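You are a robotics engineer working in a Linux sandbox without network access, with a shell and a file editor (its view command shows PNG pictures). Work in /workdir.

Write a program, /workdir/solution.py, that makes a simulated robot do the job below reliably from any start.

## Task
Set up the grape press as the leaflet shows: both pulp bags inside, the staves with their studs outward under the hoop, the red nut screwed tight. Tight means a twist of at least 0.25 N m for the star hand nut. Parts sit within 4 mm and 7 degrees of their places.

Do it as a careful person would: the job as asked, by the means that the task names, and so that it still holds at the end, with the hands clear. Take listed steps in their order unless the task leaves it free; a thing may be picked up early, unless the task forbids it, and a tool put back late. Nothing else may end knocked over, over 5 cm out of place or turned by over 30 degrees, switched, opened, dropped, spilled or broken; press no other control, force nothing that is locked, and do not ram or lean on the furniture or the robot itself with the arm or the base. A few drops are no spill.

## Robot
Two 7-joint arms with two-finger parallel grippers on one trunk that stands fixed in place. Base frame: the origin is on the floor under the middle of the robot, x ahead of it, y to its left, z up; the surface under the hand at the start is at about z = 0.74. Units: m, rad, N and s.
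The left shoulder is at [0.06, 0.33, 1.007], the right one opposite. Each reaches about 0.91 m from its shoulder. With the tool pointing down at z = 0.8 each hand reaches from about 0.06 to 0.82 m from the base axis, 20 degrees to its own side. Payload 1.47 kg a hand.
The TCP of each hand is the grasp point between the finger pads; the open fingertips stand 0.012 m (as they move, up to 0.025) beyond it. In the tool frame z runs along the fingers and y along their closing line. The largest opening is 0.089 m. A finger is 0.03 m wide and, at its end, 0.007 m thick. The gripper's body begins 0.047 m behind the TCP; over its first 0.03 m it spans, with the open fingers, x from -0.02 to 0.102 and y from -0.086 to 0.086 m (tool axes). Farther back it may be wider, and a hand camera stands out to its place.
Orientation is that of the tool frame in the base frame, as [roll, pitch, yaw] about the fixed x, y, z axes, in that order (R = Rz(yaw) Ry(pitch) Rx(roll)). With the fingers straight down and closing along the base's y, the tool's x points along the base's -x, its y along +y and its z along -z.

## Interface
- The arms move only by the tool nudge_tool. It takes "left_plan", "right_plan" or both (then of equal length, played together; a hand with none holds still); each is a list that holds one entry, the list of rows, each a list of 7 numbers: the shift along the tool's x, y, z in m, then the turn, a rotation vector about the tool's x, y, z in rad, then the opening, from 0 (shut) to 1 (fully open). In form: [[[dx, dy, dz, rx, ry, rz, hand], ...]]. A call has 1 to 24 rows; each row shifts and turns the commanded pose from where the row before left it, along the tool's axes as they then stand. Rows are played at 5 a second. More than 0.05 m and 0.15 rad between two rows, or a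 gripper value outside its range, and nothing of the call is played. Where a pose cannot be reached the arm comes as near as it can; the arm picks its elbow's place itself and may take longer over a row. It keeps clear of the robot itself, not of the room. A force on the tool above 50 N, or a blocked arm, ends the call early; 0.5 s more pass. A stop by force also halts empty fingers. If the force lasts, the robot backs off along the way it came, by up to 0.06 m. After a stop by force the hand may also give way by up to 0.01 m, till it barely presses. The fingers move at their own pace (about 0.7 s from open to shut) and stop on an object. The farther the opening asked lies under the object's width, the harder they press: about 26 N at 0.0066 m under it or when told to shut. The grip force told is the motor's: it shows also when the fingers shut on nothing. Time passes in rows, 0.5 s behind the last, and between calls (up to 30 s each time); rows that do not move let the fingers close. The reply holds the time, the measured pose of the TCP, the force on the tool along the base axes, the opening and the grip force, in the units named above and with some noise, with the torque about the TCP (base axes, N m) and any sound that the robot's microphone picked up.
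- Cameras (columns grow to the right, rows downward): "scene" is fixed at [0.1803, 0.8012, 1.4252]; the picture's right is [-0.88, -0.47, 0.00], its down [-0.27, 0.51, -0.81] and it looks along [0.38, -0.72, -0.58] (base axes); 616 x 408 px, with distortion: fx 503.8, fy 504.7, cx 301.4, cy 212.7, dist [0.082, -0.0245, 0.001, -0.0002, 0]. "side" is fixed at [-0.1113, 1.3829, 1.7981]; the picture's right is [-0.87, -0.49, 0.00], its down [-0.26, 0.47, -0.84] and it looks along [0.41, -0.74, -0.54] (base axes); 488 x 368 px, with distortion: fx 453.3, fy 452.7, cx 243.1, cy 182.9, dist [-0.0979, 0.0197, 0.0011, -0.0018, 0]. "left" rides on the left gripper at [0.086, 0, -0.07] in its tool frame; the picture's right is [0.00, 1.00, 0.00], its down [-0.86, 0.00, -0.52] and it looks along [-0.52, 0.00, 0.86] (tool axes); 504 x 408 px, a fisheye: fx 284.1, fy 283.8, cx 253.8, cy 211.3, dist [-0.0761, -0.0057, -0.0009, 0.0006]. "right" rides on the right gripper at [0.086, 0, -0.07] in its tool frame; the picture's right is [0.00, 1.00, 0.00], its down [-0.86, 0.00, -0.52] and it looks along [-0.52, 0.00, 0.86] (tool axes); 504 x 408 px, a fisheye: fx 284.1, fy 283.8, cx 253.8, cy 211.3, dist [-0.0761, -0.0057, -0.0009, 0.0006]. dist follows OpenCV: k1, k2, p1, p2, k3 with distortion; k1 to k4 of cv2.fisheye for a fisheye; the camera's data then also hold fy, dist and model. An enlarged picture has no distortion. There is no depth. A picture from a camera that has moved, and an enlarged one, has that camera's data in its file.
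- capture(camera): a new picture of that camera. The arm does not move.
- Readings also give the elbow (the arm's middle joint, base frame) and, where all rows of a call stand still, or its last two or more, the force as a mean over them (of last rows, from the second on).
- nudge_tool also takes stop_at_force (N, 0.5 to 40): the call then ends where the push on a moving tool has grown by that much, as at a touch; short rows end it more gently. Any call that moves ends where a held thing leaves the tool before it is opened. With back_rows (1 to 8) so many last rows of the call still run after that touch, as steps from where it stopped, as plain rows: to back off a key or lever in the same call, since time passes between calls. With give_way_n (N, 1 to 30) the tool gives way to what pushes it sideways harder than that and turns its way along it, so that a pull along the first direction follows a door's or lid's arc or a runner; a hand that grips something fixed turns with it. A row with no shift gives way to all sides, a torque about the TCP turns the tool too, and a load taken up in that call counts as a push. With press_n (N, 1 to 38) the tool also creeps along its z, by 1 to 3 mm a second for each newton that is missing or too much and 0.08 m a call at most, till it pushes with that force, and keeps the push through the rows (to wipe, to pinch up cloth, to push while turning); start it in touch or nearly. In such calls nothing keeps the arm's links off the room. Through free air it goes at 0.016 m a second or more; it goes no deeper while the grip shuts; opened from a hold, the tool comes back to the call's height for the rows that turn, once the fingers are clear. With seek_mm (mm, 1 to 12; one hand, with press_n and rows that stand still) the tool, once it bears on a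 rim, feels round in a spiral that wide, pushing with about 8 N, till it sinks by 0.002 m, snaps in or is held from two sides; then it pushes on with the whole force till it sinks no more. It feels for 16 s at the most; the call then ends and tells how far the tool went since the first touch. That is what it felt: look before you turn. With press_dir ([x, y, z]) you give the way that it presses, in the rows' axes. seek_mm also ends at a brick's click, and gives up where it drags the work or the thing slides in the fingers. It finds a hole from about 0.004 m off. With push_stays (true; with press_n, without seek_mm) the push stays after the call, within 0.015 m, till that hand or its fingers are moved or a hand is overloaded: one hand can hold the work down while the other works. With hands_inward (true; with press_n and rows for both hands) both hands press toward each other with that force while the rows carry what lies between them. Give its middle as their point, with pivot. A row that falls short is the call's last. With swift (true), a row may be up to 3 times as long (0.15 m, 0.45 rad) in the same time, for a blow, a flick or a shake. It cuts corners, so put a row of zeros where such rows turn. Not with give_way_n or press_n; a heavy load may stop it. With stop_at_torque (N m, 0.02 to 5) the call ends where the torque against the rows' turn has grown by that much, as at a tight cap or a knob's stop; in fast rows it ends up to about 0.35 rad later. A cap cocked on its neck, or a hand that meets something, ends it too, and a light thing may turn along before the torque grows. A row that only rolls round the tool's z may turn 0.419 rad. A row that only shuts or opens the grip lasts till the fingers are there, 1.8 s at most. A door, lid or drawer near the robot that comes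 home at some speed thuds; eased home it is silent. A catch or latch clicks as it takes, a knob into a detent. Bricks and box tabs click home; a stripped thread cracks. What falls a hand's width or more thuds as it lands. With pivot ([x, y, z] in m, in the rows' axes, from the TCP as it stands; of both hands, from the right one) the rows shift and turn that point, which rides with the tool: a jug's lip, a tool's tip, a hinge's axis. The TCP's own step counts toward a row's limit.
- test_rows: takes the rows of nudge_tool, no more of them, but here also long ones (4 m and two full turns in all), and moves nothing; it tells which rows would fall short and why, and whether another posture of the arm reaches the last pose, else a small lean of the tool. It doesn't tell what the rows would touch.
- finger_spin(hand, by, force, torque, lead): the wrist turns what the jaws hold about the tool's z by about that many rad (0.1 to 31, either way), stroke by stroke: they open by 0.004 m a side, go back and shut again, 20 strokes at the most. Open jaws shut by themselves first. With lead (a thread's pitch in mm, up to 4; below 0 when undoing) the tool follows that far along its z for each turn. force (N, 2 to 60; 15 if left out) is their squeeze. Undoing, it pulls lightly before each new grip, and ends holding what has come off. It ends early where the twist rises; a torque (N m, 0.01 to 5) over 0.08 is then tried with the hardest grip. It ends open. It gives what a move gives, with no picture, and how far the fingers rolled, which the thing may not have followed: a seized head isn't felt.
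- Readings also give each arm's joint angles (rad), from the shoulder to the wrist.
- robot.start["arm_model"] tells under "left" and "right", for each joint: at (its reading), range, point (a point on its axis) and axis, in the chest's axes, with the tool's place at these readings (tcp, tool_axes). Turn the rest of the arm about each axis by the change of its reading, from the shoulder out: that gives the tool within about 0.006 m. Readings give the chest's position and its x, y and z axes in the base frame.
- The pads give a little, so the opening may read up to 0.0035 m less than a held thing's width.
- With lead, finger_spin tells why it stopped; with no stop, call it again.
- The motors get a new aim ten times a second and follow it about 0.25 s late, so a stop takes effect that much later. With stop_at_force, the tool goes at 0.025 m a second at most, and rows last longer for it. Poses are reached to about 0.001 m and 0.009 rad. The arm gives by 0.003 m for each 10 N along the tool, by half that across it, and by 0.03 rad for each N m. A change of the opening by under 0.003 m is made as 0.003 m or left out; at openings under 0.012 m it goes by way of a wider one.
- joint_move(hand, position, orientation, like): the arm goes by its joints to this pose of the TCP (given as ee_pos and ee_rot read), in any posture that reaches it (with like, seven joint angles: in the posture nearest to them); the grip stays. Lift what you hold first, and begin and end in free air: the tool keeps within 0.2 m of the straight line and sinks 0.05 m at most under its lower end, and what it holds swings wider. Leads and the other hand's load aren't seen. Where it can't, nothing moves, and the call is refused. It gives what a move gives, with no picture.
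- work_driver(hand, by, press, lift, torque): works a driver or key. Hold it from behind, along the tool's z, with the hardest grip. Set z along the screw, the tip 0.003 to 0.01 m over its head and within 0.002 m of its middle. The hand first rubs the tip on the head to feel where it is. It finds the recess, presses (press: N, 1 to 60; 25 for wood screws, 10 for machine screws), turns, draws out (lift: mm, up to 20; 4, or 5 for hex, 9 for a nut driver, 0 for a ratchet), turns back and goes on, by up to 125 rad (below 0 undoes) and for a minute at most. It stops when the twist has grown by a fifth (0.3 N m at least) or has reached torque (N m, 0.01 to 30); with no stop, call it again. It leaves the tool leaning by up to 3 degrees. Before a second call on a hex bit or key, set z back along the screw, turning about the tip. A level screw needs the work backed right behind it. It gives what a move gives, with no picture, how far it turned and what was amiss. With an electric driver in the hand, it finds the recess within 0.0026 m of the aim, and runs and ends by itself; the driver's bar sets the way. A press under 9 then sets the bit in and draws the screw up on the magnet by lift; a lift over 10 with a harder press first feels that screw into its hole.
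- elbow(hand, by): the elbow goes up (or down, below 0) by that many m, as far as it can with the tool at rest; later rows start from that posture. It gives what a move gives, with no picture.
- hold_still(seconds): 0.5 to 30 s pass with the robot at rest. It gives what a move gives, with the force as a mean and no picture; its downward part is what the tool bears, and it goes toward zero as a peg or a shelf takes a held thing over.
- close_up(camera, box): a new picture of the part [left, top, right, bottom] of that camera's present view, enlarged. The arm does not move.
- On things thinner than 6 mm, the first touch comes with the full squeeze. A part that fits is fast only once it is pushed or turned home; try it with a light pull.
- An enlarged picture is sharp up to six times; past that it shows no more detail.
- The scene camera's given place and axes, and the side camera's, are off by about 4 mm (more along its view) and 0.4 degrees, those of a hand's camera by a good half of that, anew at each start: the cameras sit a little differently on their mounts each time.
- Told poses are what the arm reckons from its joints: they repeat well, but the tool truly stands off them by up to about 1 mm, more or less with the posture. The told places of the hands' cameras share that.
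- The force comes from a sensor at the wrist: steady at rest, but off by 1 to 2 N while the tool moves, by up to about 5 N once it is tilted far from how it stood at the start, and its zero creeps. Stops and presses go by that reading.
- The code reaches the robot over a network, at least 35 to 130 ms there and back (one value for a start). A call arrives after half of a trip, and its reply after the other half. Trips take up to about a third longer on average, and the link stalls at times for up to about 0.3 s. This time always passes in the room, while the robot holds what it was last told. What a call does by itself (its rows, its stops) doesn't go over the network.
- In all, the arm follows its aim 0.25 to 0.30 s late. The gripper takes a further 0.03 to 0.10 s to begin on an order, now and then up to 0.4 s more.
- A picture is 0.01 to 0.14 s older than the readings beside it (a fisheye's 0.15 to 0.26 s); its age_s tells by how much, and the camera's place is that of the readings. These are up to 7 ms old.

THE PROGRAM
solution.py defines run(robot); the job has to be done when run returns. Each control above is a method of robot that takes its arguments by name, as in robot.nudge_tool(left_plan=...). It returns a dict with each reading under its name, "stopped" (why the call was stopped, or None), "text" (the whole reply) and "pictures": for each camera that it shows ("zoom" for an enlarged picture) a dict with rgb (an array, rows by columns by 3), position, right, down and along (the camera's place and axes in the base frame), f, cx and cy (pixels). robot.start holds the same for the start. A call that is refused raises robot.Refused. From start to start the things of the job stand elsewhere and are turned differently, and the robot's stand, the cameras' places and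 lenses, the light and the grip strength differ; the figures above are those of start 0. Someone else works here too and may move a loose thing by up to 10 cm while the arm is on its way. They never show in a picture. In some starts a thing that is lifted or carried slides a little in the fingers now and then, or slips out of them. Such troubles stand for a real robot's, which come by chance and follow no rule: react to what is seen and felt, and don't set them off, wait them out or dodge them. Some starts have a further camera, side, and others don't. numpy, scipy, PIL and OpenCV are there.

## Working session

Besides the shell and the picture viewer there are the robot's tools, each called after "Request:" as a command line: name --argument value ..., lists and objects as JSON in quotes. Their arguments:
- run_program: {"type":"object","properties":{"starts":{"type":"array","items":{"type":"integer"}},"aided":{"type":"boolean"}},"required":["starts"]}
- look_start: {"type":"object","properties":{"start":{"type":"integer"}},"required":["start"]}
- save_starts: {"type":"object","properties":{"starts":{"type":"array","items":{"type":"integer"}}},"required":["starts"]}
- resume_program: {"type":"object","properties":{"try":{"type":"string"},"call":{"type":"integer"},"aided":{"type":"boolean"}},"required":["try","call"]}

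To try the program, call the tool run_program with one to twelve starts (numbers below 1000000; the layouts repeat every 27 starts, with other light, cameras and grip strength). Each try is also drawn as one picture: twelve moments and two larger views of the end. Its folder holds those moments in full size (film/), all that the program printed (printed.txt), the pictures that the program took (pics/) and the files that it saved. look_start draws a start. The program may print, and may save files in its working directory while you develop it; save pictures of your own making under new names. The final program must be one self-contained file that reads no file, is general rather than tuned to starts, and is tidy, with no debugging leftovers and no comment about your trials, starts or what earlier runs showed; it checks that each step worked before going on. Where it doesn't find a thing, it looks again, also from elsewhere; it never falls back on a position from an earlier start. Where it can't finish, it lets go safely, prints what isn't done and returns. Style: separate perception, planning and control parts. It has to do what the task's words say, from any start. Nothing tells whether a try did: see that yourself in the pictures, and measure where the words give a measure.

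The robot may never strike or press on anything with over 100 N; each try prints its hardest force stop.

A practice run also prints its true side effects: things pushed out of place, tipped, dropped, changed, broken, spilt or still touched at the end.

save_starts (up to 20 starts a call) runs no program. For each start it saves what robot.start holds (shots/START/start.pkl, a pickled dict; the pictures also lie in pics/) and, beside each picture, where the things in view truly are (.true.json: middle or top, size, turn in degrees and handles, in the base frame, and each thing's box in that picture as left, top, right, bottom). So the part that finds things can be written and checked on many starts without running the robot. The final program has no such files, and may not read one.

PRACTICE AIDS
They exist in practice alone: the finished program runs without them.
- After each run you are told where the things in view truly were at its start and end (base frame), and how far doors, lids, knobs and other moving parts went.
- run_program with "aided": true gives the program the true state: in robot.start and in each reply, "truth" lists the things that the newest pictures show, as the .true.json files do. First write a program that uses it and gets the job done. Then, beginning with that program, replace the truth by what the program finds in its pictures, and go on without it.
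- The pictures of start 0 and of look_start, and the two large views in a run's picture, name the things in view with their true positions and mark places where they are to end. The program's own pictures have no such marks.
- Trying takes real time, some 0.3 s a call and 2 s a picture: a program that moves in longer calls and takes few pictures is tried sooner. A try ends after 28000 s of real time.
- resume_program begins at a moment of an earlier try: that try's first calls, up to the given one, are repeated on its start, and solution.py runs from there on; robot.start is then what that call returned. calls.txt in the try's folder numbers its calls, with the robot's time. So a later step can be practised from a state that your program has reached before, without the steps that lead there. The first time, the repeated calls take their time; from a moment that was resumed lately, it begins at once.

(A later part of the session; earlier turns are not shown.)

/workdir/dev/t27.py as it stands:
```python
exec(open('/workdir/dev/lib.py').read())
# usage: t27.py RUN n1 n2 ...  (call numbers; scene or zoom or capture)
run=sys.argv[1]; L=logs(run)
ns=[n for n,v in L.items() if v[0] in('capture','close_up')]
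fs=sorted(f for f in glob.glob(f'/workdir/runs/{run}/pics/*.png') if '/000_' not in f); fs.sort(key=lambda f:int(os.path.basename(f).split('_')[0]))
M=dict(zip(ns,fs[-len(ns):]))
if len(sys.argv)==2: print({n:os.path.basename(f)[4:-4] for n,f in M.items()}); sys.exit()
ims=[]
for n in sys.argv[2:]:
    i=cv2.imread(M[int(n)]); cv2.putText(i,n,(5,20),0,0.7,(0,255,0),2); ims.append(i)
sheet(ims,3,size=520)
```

Request:
run_program --starts '[135,136,138,145,151,155]'

```text
start 135: the program ran to its end; ended at 913 s after 383 calls; force stops 0; side effects: none; picture: runs/038_start135/film.png
truly, at the start (base frame, m): grape press pan middle [0.595, -0.02, 0.831], turned -90.0 degrees; grape pulp bag middle [0.598, 0.419, 0.766], turned -168.0 degrees; grape pulp bag middle [0.732, 0.145, 0.779], turned -90.0 degrees; press stave middle [0.526, 0.3, 0.799], turned -90.0 degrees; press stave middle [0.526, 0.245, 0.799], turned -90.0 degrees; press stave middle [0.526, 0.19, 0.799], turned -90.0 degrees; press stave middle [0.526, 0.135, 0.799], turned -90.0 degrees; press stave middle [0.581, 0.3, 0.799], turned -90.0 degrees; press stave middle [0.581, 0.245, 0.799], turned -90.0 degrees; press stave middle [0.581, 0.19, 0.799], turned -90.0 degrees; press stave middle [0.581, 0.135, 0.799], turned -90.0 degrees; press stave middle [0.636, 0.3, 0.799], turned -90.0 degrees; press stave middle [0.636, 0.245, 0.799], turned -90.0 degrees; press stave middle [0.636, 0.19, 0.799], turned -90.0 degrees; press stave middle [0.636, 0.135, 0.799], turned -90.0 degrees; press hoop middle [0.57, -0.26, 0.778], turned -90.0 degrees
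truly, at the end (base frame, m): grape press pan middle [0.595, -0.02, 0.831], turned -90.0 degrees; grape pulp bag middle [0.576, -0.02, 0.805], turned -89.0 degrees; grape pulp bag middle [0.635, -0.02, 0.805], turned -92.0 degrees; press stave middle [0.66, 0.012, 0.825], turned 120.0 degrees; press stave middle [0.637, 0.036, 0.825], turned 150.0 degrees; press stave middle [0.637, -0.075, 0.825], turned 30.0 degrees; press stave middle [0.66, -0.052, 0.825], turned 60.0 degrees; press stave middle [0.606, 0.043, 0.825], turned 180.0 degrees; press stave middle [0.669, -0.019, 0.825], turned 90.0 degrees; press stave middle [0.55, 0.012, 0.825], turned -120.0 degrees; press stave middle [0.605, -0.084, 0.825], turned 0.0 degrees; press stave middle [0.573, 0.035, 0.825], turned -150.0 degrees; press stave middle [0.573, -0.075, 0.825], turned -30.0 degrees; press stave middle [0.549, -0.052, 0.825], turned -59.0 degrees; press stave middle [0.541, -0.02, 0.825], turned -90.0 degrees; press hoop middle [0.603, -0.02, 0.862], turned -90.0 degrees
== checkpoint nut call 381 t 907.8
ALL DONE ('bag', 'stave', 'hoop', 'plate', 'washer', 'nut')

start 136: the program ran to its end; ended at 1198 s after 548 calls; force stops 0; side effects: none; picture: runs/038_start136/film.png
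truly, at the start (base frame, m): grape press pan middle [0.596, 0.0, 0.831], turned -90.0 degrees; grape pulp bag middle [0.8, 0.333, 0.778], turned -180.0 degrees; grape pulp bag middle [0.733, 0.165, 0.779], turned -90.0 degrees; press stave middle [0.527, 0.32, 0.799], turned -90.0 degrees; press stave middle [0.527, 0.265, 0.799], turned -90.0 degrees; press stave middle [0.527, 0.21, 0.799], turned -90.0 degrees; press stave middle [0.527, 0.155, 0.799], turned -90.0 degrees; press stave middle [0.582, 0.32, 0.799], turned -90.0 degrees; press stave middle [0.582, 0.265, 0.799], turned -90.0 degrees; press stave middle [0.582, 0.21, 0.799], turned -90.0 degrees; press stave middle [0.582, 0.155, 0.799], turned -90.0 degrees; press stave middle [0.637, 0.32, 0.799], turned -90.0 degrees; press stave middle [0.637, 0.265, 0.799], turned -90.0 degrees; press stave middle [0.637, 0.21, 0.799], turned -90.0 degrees; press stave middle [0.637, 0.155, 0.799], turned -90.0 degrees; press hoop middle [0.572, -0.24, 0.778], turned -90.0 degrees
truly, at the end (base frame, m): grape press pan middle [0.596, 0.0, 0.831], turned -90.0 degrees; grape pulp bag middle [0.578, 0.001, 0.805], turned 91.0 degrees; grape pulp bag middle [0.637, 0.0, 0.805], turned -92.0 degrees; press stave middle [0.662, 0.033, 0.825], turned 120.0 degrees; press stave middle [0.638, 0.055, 0.825], turned 150.0 degrees; press stave middle [0.638, -0.055, 0.825], turned 30.0 degrees; press stave middle [0.661, -0.032, 0.825], turned 60.0 degrees; press stave middle [0.606, 0.064, 0.825], turned -180.0 degrees; press stave middle [0.67, 0.001, 0.825], turned 90.0 degrees; press stave middle [0.552, 0.032, 0.825], turned -120.0 degrees; press stave middle [0.606, -0.063, 0.825], turned 0.0 degrees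; press stave middle [0.574, 0.055, 0.825], turned -150.0 degrees; press stave middle [0.574, -0.055, 0.825], turned -30.0 degrees; press stave middle [0.551, -0.032, 0.825], turned -60.0 degrees; press stave middle [0.542, 0.001, 0.825], turned -90.0 degrees; press hoop middle [0.605, 0.001, 0.862], turned -90.0 degrees
== checkpoint nut call 546 t 1192.8
ALL DONE ('bag', 'stave', 'hoop', 'plate', 'washer', 'nut')

start 138: the program ran to its end; ended at 870 s after 363 calls; force stops 0; side effects: none; picture: runs/038_start138/film.png
truly, at the start (base frame, m): grape press pan middle [0.595, -0.02, 0.831], turned -90.0 degrees; grape pulp bag middle [0.749, 0.306, 0.779], turned -167.0 degrees; grape pulp bag middle [0.709, 0.179, 0.779], turned 14.0 degrees; press stave middle [0.526, 0.3, 0.799], turned -90.0 degrees; press stave middle [0.526, 0.245, 0.799], turned -90.0 degrees; press stave middle [0.526, 0.19, 0.799], turned -90.0 degrees; press stave middle [0.526, 0.135, 0.799], turned -90.0 degrees; press stave middle [0.581, 0.3, 0.799], turned -90.0 degrees; press stave middle [0.581, 0.245, 0.799], turned -90.0 degrees; press stave middle [0.581, 0.19, 0.799], turned -90.0 degrees; press stave middle [0.581, 0.135, 0.799], turned -90.0 degrees; press stave middle [0.636, 0.3, 0.799], turned -90.0 degrees; press stave middle [0.636, 0.245, 0.799], turned -90.0 degrees; press stave middle [0.636, 0.19, 0.799], turned -90.0 degrees; press stave middle [0.636, 0.135, 0.799], turned -90.0 degrees; press hoop middle [0.57, -0.26, 0.778], turned -90.0 degrees
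truly, at the end (base frame, m): grape press pan middle [0.595, -0.02, 0.831], turned -90.0 degrees; grape pulp bag middle [0.575, -0.021, 0.805], turned 91.0 degrees; grape pulp bag middle [0.634, -0.021, 0.805], turned -90.0 degrees; press stave middle [0.66, 0.012, 0.825], turned 120.0 degrees; press stave middle [0.637, 0.036, 0.825], turned 150.0 degrees; press stave middle [0.637, -0.075, 0.825], turned 30.0 degrees; press stave middle [0.66, -0.052, 0.825], turned 60.0 degrees; press stave middle [0.605, 0.043, 0.825], turned 180.0 degrees; press stave middle [0.669, -0.02, 0.825], turned 90.0 degrees; press stave middle [0.55, 0.012, 0.825], turned -120.0 degrees; press stave middle [0.604, -0.084, 0.825], turned 0.0 degrees; press stave middle [0.572, 0.035, 0.825], turned -150.0 degrees; press stave middle [0.572, -0.075, 0.825], turned -30.0 degrees; press stave middle [0.549, -0.052, 0.825], turned -60.0 degrees; press stave middle [0.541, -0.02, 0.825], turned -90.0 degrees; press hoop middle [0.604, -0.019, 0.862], turned -90.0 degrees
== checkpoint nut call 361 t 865.6
ALL DONE ('bag', 'stave', 'hoop', 'plate', 'washer', 'nut')

start 145: the program ran to its end; ended at 843 s after 362 calls; force stops 0; side effects: none; picture: runs/038_start145/film.png
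truly, at the start (base frame, m): grape press pan middle [0.645, -0.07, 0.831], turned -90.0 degrees; grape pulp bag middle [0.748, 0.29, 0.779], turned 114.0 degrees; grape pulp bag middle [0.802, 0.099, 0.779], turned -76.0 degrees; press stave middle [0.576, 0.25, 0.799], turned -90.0 degrees; press stave middle [0.576, 0.195, 0.799], turned -90.0 degrees; press stave middle [0.576, 0.14, 0.799], turned -90.0 degrees; press stave middle [0.576, 0.085, 0.799], turned -90.0 degrees; press stave middle [0.631, 0.25, 0.799], turned -90.0 degrees; press stave middle [0.631, 0.195, 0.799], turned -90.0 degrees; press stave middle [0.631, 0.14, 0.799], turned -90.0 degrees; press stave middle [0.631, 0.085, 0.799], turned -90.0 degrees; press stave middle [0.686, 0.25, 0.799], turned -90.0 degrees; press stave middle [0.686, 0.195, 0.799], turned -90.0 degrees; press stave middle [0.686, 0.14, 0.799], turned -90.0 degrees; press stave middle [0.686, 0.085, 0.799], turned -90.0 degrees; press hoop middle [0.62, -0.31, 0.778], turned -90.0 degrees
truly, at the end (base frame, m): grape press pan middle [0.645, -0.07, 0.831], turned -90.0 degrees; grape pulp bag middle [0.627, -0.07, 0.805], turned 90.0 degrees; grape pulp bag middle [0.686, -0.071, 0.805], turned -91.0 degrees; press stave middle [0.687, -0.015, 0.825], turned 150.0 degrees; press stave middle [0.655, -0.133, 0.825], turned 0.0 degrees; press stave middle [0.711, -0.102, 0.825], turned 60.0 degrees; press stave middle [0.719, -0.071, 0.825], turned 90.0 degrees; press stave middle [0.655, -0.006, 0.825], turned 180.0 degrees; press stave middle [0.71, -0.037, 0.825], turned 120.0 degrees; press stave middle [0.6, -0.038, 0.825], turned -120.0 degrees; press stave middle [0.687, -0.126, 0.825], turned 30.0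 degrees; press stave middle [0.623, -0.015, 0.825], turned -150.0 degrees; press stave middle [0.623, -0.126, 0.825], turned -30.0 degrees; press stave middle [0.6, -0.102, 0.825], turned -60.0 degrees; press stave middle [0.591, -0.07, 0.825], turned -90.0 degrees; press hoop middle [0.656, -0.07, 0.862], turned -90.0 degrees
== checkpoint nut call 360 t 836.4
ALL DONE ('bag', 'stave', 'hoop', 'plate', 'washer', 'nut')

start 151: the program ran to its end; ended at 834 s after 365 calls; force stops 0; side effects: none; picture: runs/038_start151/film.png
truly, at the start (base frame, m): grape press pan middle [0.645, 0.13, 0.831], turned -90.0 degrees; grape pulp bag middle [0.819, 0.51, 0.779], turned -111.0 degrees; grape pulp bag middle [0.765, 0.296, 0.779], turned 169.0 degrees; press stave middle [0.576, 0.45, 0.799], turned -90.0 degrees; press stave middle [0.576, 0.395, 0.799], turned -90.0 degrees; press stave middle [0.576, 0.34, 0.799], turned -90.0 degrees; press stave middle [0.576, 0.285, 0.799], turned -90.0 degrees; press stave middle [0.631, 0.45, 0.799], turned -90.0 degrees; press stave middle [0.631, 0.395, 0.799], turned -90.0 degrees; press stave middle [0.631, 0.34, 0.799], turned -90.0 degrees; press stave middle [0.631, 0.285, 0.799], turned -90.0 degrees; press stave middle [0.686, 0.45, 0.799], turned -90.0 degrees; press stave middle [0.686, 0.395, 0.799], turned -90.0 degrees; press stave middle [0.686, 0.34, 0.799], turned -90.0 degrees; press stave middle [0.686, 0.285, 0.799], turned -90.0 degrees; press hoop middle [0.62, -0.11, 0.778], turned -90.0 degrees
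truly, at the end (base frame, m): grape press pan middle [0.645, 0.13, 0.831], turned -90.0 degrees; grape pulp bag middle [0.684, 0.13, 0.805], turned -89.0 degrees; grape pulp bag middle [0.625, 0.13, 0.805], turned 90.0 degrees; press stave middle [0.71, 0.162, 0.825], turned 120.0 degrees; press stave middle [0.687, 0.186, 0.825], turned 150.0 degrees; press stave middle [0.687, 0.075, 0.825], turned 30.0 degrees; press stave middle [0.711, 0.098, 0.825], turned 60.0 degrees; press stave middle [0.655, 0.194, 0.825], turned 180.0 degrees; press stave middle [0.719, 0.131, 0.825], turned 90.0 degrees; press stave middle [0.591, 0.13, 0.825], turned -90.0 degrees; press stave middle [0.655, 0.066, 0.825], turned 0.0 degrees; press stave middle [0.599, 0.161, 0.825], turned -120.0 degrees; press stave middle [0.623, 0.185, 0.825], turned -150.0 degrees; press stave middle [0.623, 0.074, 0.825], turned -30.0 degrees; press stave middle [0.6, 0.098, 0.825], turned -60.0 degrees; press hoop middle [0.656, 0.13, 0.862], turned -90.0 degrees
== checkpoint nut call 363 t 830.3
ALL DONE ('bag', 'stave', 'hoop', 'plate', 'washer', 'nut')

start 155: the program ran to its end; ended at 978 s after 417 calls; force stops 0; side effects: none; picture: runs/038_start155/film.png
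truly, at the start (base frame, m): grape press pan middle [0.641, -0.073, 0.831], turned -89.0 degrees; grape pulp bag middle [0.823, 0.302, 0.779], turned -104.0 degrees; grape pulp bag middle [0.807, 0.046, 0.779], turned -95.0 degrees; press stave middle [0.569, 0.246, 0.799], turned -89.0 degrees; press stave middle [0.57, 0.191, 0.799], turned -89.0 degrees; press stave middle [0.57, 0.136, 0.799], turned -89.0 degrees; press stave middle [0.571, 0.081, 0.799], turned -89.0 degrees; press stave middle [0.624, 0.247, 0.799], turned -89.0 degrees; press stave middle [0.625, 0.192, 0.799], turned -89.0 degrees; press stave middle [0.625, 0.137, 0.799], turned -89.0 degrees; press stave middle [0.626, 0.082, 0.799], turned -89.0 degrees; press stave middle [0.679, 0.248, 0.799], turned -89.0 degrees; press stave middle [0.68, 0.193, 0.799], turned -89.0 degrees; press stave middle [0.68, 0.138, 0.799], turned -89.0 degrees; press stave middle [0.681, 0.083, 0.799], turned -89.0 degrees; press hoop middle [0.62, -0.313, 0.778], turned -89.0 degrees
truly, at the end (base frame, m): grape press pan middle [0.641, -0.073, 0.831], turned -89.0 degrees; grape pulp bag middle [0.621, -0.074, 0.805], turned 93.0 degrees; grape pulp bag middle [0.68, -0.073, 0.805], turned -90.0 degrees; press stave middle [0.683, -0.016, 0.825], turned 151.0 degrees; press stave middle [0.684, -0.128, 0.825], turned 31.0 degrees; press stave middle [0.708, -0.104, 0.825], turned 61.0 degrees; press stave middle [0.715, -0.072, 0.825], turned 91.0 degrees; press stave middle [0.65, -0.009, 0.825], turned -179.0 degrees; press stave middle [0.707, -0.039, 0.825], turned 121.0 degrees; press stave middle [0.597, -0.041, 0.825], turned -119.0 degrees; press stave middle [0.652, -0.136, 0.825],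 turned 1.0 degrees; press stave middle [0.619, -0.018, 0.825], turned -149.0 degrees; press stave middle [0.621, -0.128, 0.825], turned -29.0 degrees; press stave middle [0.597, -0.105, 0.825], turned -59.0 degrees; press stave middle [0.588, -0.073, 0.825], turned -89.0 degrees; press hoop middle [0.651, -0.073, 0.862], turned -90.0 degrees
   elbow 0 57 7 1.7999999999999545 [ 0.1 -0.1  0.3]
ALL DONE ('bag', 'stave', 'hoop', 'plate', 'washer', 'nut')
```

```bash
cd /workdir; for r in runs/038_*; do echo "$r drift $(grep -c drift $r/dbg.txt) resync $(grep -c RESYNC $r/dbg.txt) missed $(grep -c missed $r/dbg.txt) wiggle $(grep -c wiggle $r/dbg.txt) setback $(grep -c SETBACK $r/dbg.txt) stop $(grep -c STOP $r/dbg.txt)"; grep -h "SETBACK\|missed\|STOP\|RESYNC" $r/dbg.txt | cut -c1-130; done; grep -h drift runs/038_start135/dbg.txt | head -30
```

```text
runs/038_start135 drift 8 resync 0 missed 1 wiggle 2 setback 0 stop 0
   missed [-0.1 -8.2 28.3] [-0.3  0.   0.1]
runs/038_start136 drift 16 resync 0 missed 0 wiggle 0 setback 5 stop 0
[657s #333] SETBACK the washer does not go on
[721s #370] SETBACK the washer does not go on
[799s #413] SETBACK the washer does not go on
[867s #454] SETBACK the washer does not go on
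[946s #497] SETBACK the washer does not go on
runs/038_start138 drift 13 resync 0 missed 0 wiggle 0 setback 0 stop 0
runs/038_start145 drift 8 resync 0 missed 0 wiggle 0 setback 0 stop 0
runs/038_start151 drift 8 resync 0 missed 0 wiggle 0 setback 0 stop 0
runs/038_start155 drift 12 resync 0 missed 1 wiggle 3 setback 1 stop 1
   STOP stopped in row 5 (left hand): the held thing left the tool; the commanded pose is now the measured one
[402s #204] SETBACK the stave slips out of the fingers
   missed [ 0.6 -0.3 -0.6] [-0.1  0.1  0. ]
   drift right [ 1.5  0.4 -0.3]
   drift left [0.5 1.1 0.9]
   drift left [-1.3  0.8 -0.7]
   drift left [-1.1 -0.9  1.7]
   drift left [-0.3 -0.5 -2.9]
   drift right [-1.6  0.7 -0.6]
   drift right [2.8 0.7 0.1]
   drift left [-2.4  0.3 -0.3]
```

```bash
cd /workdir && awk '/checkpoint plate/{p=1} p' runs/038_start136/dbg.txt | cut -c1-190 | head -70; python3 dev/t27.py 038_start136 | tr ',' '\n' | awk -F: '$1>=308 && $1<372' | tr '\n' ' '
```

```text
== checkpoint plate call 284 t 566.4
   recognise washer [ 0.6799 -0.4006  0.7518] yaw -24.9 tilt 41.8 mis 0.05
[575s #289] take washer right cost 1.8 w 0.034 0.054 roll 0 lean [23, 20] to [0.442 0.001 0.74 ] 0
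   drift right [1.9 1.  0.5]
   again washer [-0.3 -0.9 -0. ] [-0. -0. -1.] mis 0.28
   grip washer 0.034 27.4 [ 1.1  0.2 -0.1]
[599s #298] put down [-0.0008 -0.0001  0.0006] [ 0.9 -0.1  0.3]
   drift left [-1.9 -0.2 -0.2]
[609s #303]   elsewhere washer 0.006 [0.446 0.004 0.752]
   recognise washer [0.4434 0.0021 0.7408] yaw 16.5 tilt 0.0 mis 0.05
[614s #306] take washer left cost 0.0 w 0.034 0.054 roll 0 lean [0, 0] to [0.607 0.001 0.88 ] 0
   again washer [ 0.  -0.4 -0. ] [-0. -0.  0.] mis 0.37
   grip washer 0.0335 27.7 [0.1 0.3 0.9]
== checkpoint fetched washer call 311 t 623.5
   again washer [-3.5 -0.   5.8] [ 0.  -2.5  0. ] mis 1.21
   drift left [-0.4 -1.7  0.9]
[632s #317]   lowered [-0.3 -0.5 25. ] [ 0.1 -0.1  1.2] [0.   0.04 0.01]
[639s #319]   lowered [-1.3 -0.7 16.8] [ 0.2 -0.5  1.7] [0.   0.04 0.01]
   again washer [ 3.1 -0.  -3. ] [ 0.  -2.8  0. ] mis 1.27
[648s #328]   lowered [-0.2 -1.3 25.6] [ 1.2 -1.  -0.4] [-0.03 -0.01  0.02]
[654s #330]   lowered [-0.3 -0.6 19.2] [-0.1 -0.2  1.1] [-0.01  0.03  0.02]
Setback: the washer does not go on.
[657s #333] SETBACK the washer does not go on
== checkpoint setback call 333 t 656.7
[664s #335] put down [-0.001   0.0001  0.0025] [0.2 0.2 0.9]
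[670s #339]   elsewhere washer 0.006 [0.446 0.003 0.752]
   drift left [-1.5  0.4 -0.5]
   recognise washer [0.4428 0.0013 0.7409] yaw -10.4 tilt 0.0 mis 0.04
   recognise washer [0.4425 0.0013 0.7404] yaw -9.0 tilt 0.0 mis 0.08
[681s #347] take washer left cost 0.0 w 0.034 0.054 roll 0 lean [0, 0] to [0.607 0.001 0.88 ] 0
   again washer [ 0.1 -0.1 -0. ] [-0. -0.  0.] mis 0.02
   grip washer 0.0335 27.8 [0.3 0.3 0.9]
== checkpoint fetched washer call 352 t 691.6
   again washer [-0.5 -0.   1.5] [ 0.  -0.9  0. ] mis 0.75
[698s #356]   lowered [-0.7 -0.4 26.1] [-0.6  0.3  0.3] [-0.06  0.08  0.01]
[705s #358]   lowered [-0.6 -0.  15.3] [-0.8  0.1 -0.1] [-0.05  0.09  0.01]
   again washer [ 0.7 -0.   1.7] [ 0.  -6.1  0. ] mis 1.34
[712s #365]   lowered [ 0.3 -0.6 25.4] [-1.5 -0.7 -0.3] [-0.07  0.07  0.01]
[719s #367]   lowered [ 0.8 -1.4 17.2] [-1.2 -1.8  1.2] [-0.16  0.03  0.02]
Setback: the washer does not go on.
[721s #370] SETBACK the washer does not go on
== checkpoint setback call 370 t 720.9
   drift left [-0.1  2.8 -0.3]
[728s #372] put down [-0.001   0.0012  0.0014] [0.3 0.5 1. ]
[739s #377]   elsewhere washer 0.002 [ 0.443 -0.058  0.752]
   recognise washer [ 0.4407 -0.0563  0.7401] yaw -3.1 tilt 0.0 mis 0.05
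   recognise washer [ 0.4406 -0.0564  0.7405] yaw -8.5 tilt 0.0 mis 0.31
[755s #386] take washer left cost 0.0 w 0.034 0.054 roll 0 lean [0, 0] to [0.607 0.001 0.88 ] 0
   again washer [ 1.   0.4 -0. ] [-0. -0.  0.] mis 0.35
   grip washer 0.0335 27.8 [0.2 0.3 0.9]
== checkpoint fetched washer call 391 t 765.4
   drift left [ 0.1 -1.7  0.7]
   again washer [-1.5 -0.   3.5] [ 0.  -1.2 -0. ] mis 1.15
[774s #397]   lowered [-1.2  0.  24.3] [0.1 0.3 0.3] [-0.06  0.04  0.02]
[781s #399]   lowered [-0.8 -0.7 16.8] [-0.1 -0.1  1. ] [-0.08  0.01  0.02]
   again washer [ 5.5 -0.   0.1] [  0.  -13.9   0. ] mis 1.1
[790s #408]   lowered [-0.1 -0.2 25.6] [-0.3  0.   1.1] [-0.05  0.15  0.  ]
[797s #410]   lowered [-0.5 -0.2 23.1] [-2.  -0.4  0.7] [-0.04  0.15  0.  ]
Setback: the washer does not go on.
[799s #413] SETBACK the washer does not go on
== checkpoint setback call 413 t 798.8
   drift left [ 1.2  0.6 -0.9]
[806s #415] put down [ 0.0012 -0.0009 -0.0014] [0.4 0.6 1.7]
[812s #419]   elsewhere washer 0.002 [ 0.443 -0.002  0.752]
   recognise washer [0.4445 0.0006 0.7412] yaw -7.1 tilt 0.0 mis 0.06
   recognise washer [0.4446 0.0005 0.7407] yaw 1.7 tilt 0.0 mis 0.06
[824s #427] take washer left cost 0.0 w 0.034 0.054 roll 0 lean [0, 0] to [0.607 0.001 0.88 ] 0
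   again washer [ 0.2 -0.5 -0. ] [-0. -0.  0.] mis 0.41
   grip washer 0.034 27.4 [0.4 0.7 1.4]
== checkpoint fetched washer call 432 t 834.2
 308: 'zoom'  313: 'zoom'  321: 'zoom'  324: 'zoom'  332: 'zoom'  339: 'left'  340: 'zoom'  342: 'zoom'  344: 'left'  345: 'zoom'  347: 'zoom'  349: 'zoom'  354: 'zoom'  360: 'zoom'  363: 'zoom'  369: 'zoom' 
```

```bash
cd /workdir && python3 dev/t27.py 038_start136 313 321 324 332 354 360 363 369 308; awk '/checkpoint plate/{p=1} p' runs/038_start136/dbg.txt | cut -c1-190 | tail -n +70;  awk '/checkpoint hoop/{p=1} /checkpoint plate/{p=0} p' runs/038_start136/dbg.txt | cut -c1-190
```

```text
== checkpoint fetched washer call 432 t 834.2
   again washer [-2.7 -0.   3.6] [ 0.  -1.6  0. ] mis 1.07
   drift left [-0.9 -0.9  1.3]
[843s #438]   lowered [-0.1  0.4 27.4] [0.  0.5 1.6] [-0.07  0.05  0.02]
[849s #440]   lowered [-0.5  0.1 24.4] [-0.3  0.4  0.8] [-0.06  0.04  0.  ]
   again washer [ 3.8 -0.  -0.2] [ 0. -7.  0.] mis 1.09
[858s #449]   lowered [-0.4 -0.  25.4] [0.  0.1 0.8] [0.01 0.09 0.  ]
[865s #451]   lowered [-0.9  0.4 15.6] [-0.7  0.2  0.5] [0.01 0.09 0.01]
Setback: the washer does not go on.
[867s #454] SETBACK the washer does not go on
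== checkpoint setback call 454 t 867.2
[875s #456] put down [ 0.0013 -0.0002 -0.0019] [-0.1  0.2  0.8]
[886s #461]   elsewhere washer 0.004 [ 0.446 -0.062  0.752]
   drift right [-1.9  0.6  0.5]
   recognise washer [ 0.4436 -0.0602  0.7404] yaw -6.7 tilt 0.0 mis 0.04
   recognise washer [ 0.4435 -0.06    0.7405] yaw -12.2 tilt 0.0 mis 0.28
[902s #470] take washer left cost 0.0 w 0.034 0.054 roll 0 lean [0, 0] to [0.607 0.001 0.88 ] 0
   again washer [ 0.9  0.6 -0. ] [-0. -0.  0.] mis 0.0
   grip washer 0.034 27.7 [-0.1  0.3  1.4]
== checkpoint fetched washer call 475 t 912.9
   drift left [0.5 0.9 1.7]
   again washer [-2. -0.  4.] [ 0.  -1.6  0. ] mis 1.03
[921s #481]   lowered [ 0.3  0.5 26.7] [-0.5  0.4  1.7] [-0.04 -0.03  0.02]
[928s #483]   lowered [ 1.2  0.4 25.4] [-0.2  0.3  0.7] [-0.04 -0.01  0.02]
   again washer [ 4.2 -0.  -0.4] [ 0.  -8.2  0. ] mis 1.2
[937s #492]   lowered [ 0.4 -0.1 25.4] [-0.4  0.2  1. ] [-0.02  0.    0.01]
[944s #494]   lowered [ 0.6 -0.5 25. ] [-0.5  0.3  0.9] [-0.03 -0.03  0.02]
Setback: the washer does not go on.
[946s #497] SETBACK the washer does not go on
== checkpoint setback call 497 t 945.9
[953s #499] put down [ 0.0012 -0.0006 -0.0021] [-0.3  0.4  2. ]
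[960s #503]   elsewhere washer 0.003 [ 0.443 -0.002  0.752]
   recognise washer [0.4445 0.0006 0.7408] yaw 9.3 tilt 0.0 mis 0.05
   recognise washer [0.4446 0.0006 0.741 ] yaw 27.9 tilt 0.0 mis 0.07
[976s #512] take washer right cost 0.0 w 0.034 0.054 roll 0 lean [0, 0] to [0.607 0.001 0.88 ] 0
   drift right [-1.8 -0.4  0.6]
   again washer [-0.5 -1.  -0. ] [ 0. -0.  0.] mis 0.37
   grip washer 0.0333 27.6 [ 0.5  0.3 -0.1]
== checkpoint fetched washer call 517 t 986.0
   again washer [-1.7 -0.   2.2] [ 0.  -0.6 -0. ] mis 0.88
[996s #521]   lowered [ 0.3  0.6 -1.2] [0.2 0.2 0.3] [-0.04  0.05  0.02]
   again washer [ 0.7  1.  -0. ] [-0.  0.  0.] mis 0.13
== checkpoint washer call 525 t 998.8
   drift right [1.4 0.7 0.2]
   twins [(0, np.float64(0.15), np.float64(-0.2)), (180, np.float64(0.65), np.float64(7.6))]
   recognise nut [ 0.7627 -0.3556  0.7518] yaw 57.7 tilt 0.0 mis 0.15
[1006s #530] take nut right cost 0.2 w 0.041 0.062 roll 0 lean [0, 0] to [0.607 0.001 0.91 ] 0
   again nut [ 0.8  0.3 -0. ] [ 0.  -0.  -0.1] mis 0.48
   grip nut 0.0408 27.8 [ 0.4  0.4 -0.1]
== checkpoint fetched nut call 535 t 1017.0
   drift right [-1.6 -0.9 -0.5]
   again nut [ 0.5 -0.   0.7] [ 0.   0.2 -0. ] mis 0.58
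[1027s #540]   lowered [ 0.7  0.4 10.5] [ 0.8  0.4 -2. ] [-0.04 -0.03  0.  ]
== checkpoint nut on top call 540 t 1026.9
[1091s #541] screwed 18.85 False 14.2 [ 0.6067 -0.0005  0.9299]
[1156s #542] screwed 15.708 False -1.5 [ 0.6056 -0.0005  0.927 ]
   SPIN the twist at the wrist rose to the torque asked for
[1191s #543] screwed 3.176 True -4.7 [ 0.6065 -0.0005  0.9265]
   again nut [ 0.  0. -2.] [-0.   0.  -1.3] mis 0.9
== checkpoint nut call 546 t 1192.8
ALL DONE ('bag', 'stave', 'hoop', 'plate', 'washer', 'nut')
real 4550 {'nudge_tool': 3135, 'joint_move': 15, 'hold_still': 102, 'capture': 32, 'close_up': 157, 'elbow': 2, 'finger_spin': 1069}
== checkpoint hoop call 264 t 528.5
   recognise plate [ 0.7216 -0.1598  0.752 ] yaw -91.3 tilt 0.0 mis 0.14
[535s #269] take plate right cost 0.0 w 0.042 0.063 roll 0 lean [0, 0] to [0.607 0.001 0.833] 0
   again plate [ 0.2 -0.  -0. ] [-0.  0.  0.] mis 0.06
   grip plate 0.0408 28.3 [ 0.2  0.5 -0.1]
== checkpoint fetched plate call 274 t 546.3
   again plate [0.4 0.  0.7] [-0.  -0.3 -0. ] mis 0.14
[563s #280]   lowered [ 0.8  0.4 -0.3] [0.5 0.3 0.4] [-0.02  0.11  0.01]
   again plate [ 0.1 -0.1  0. ] [ 0. -0.  0.] mis 1.13
```

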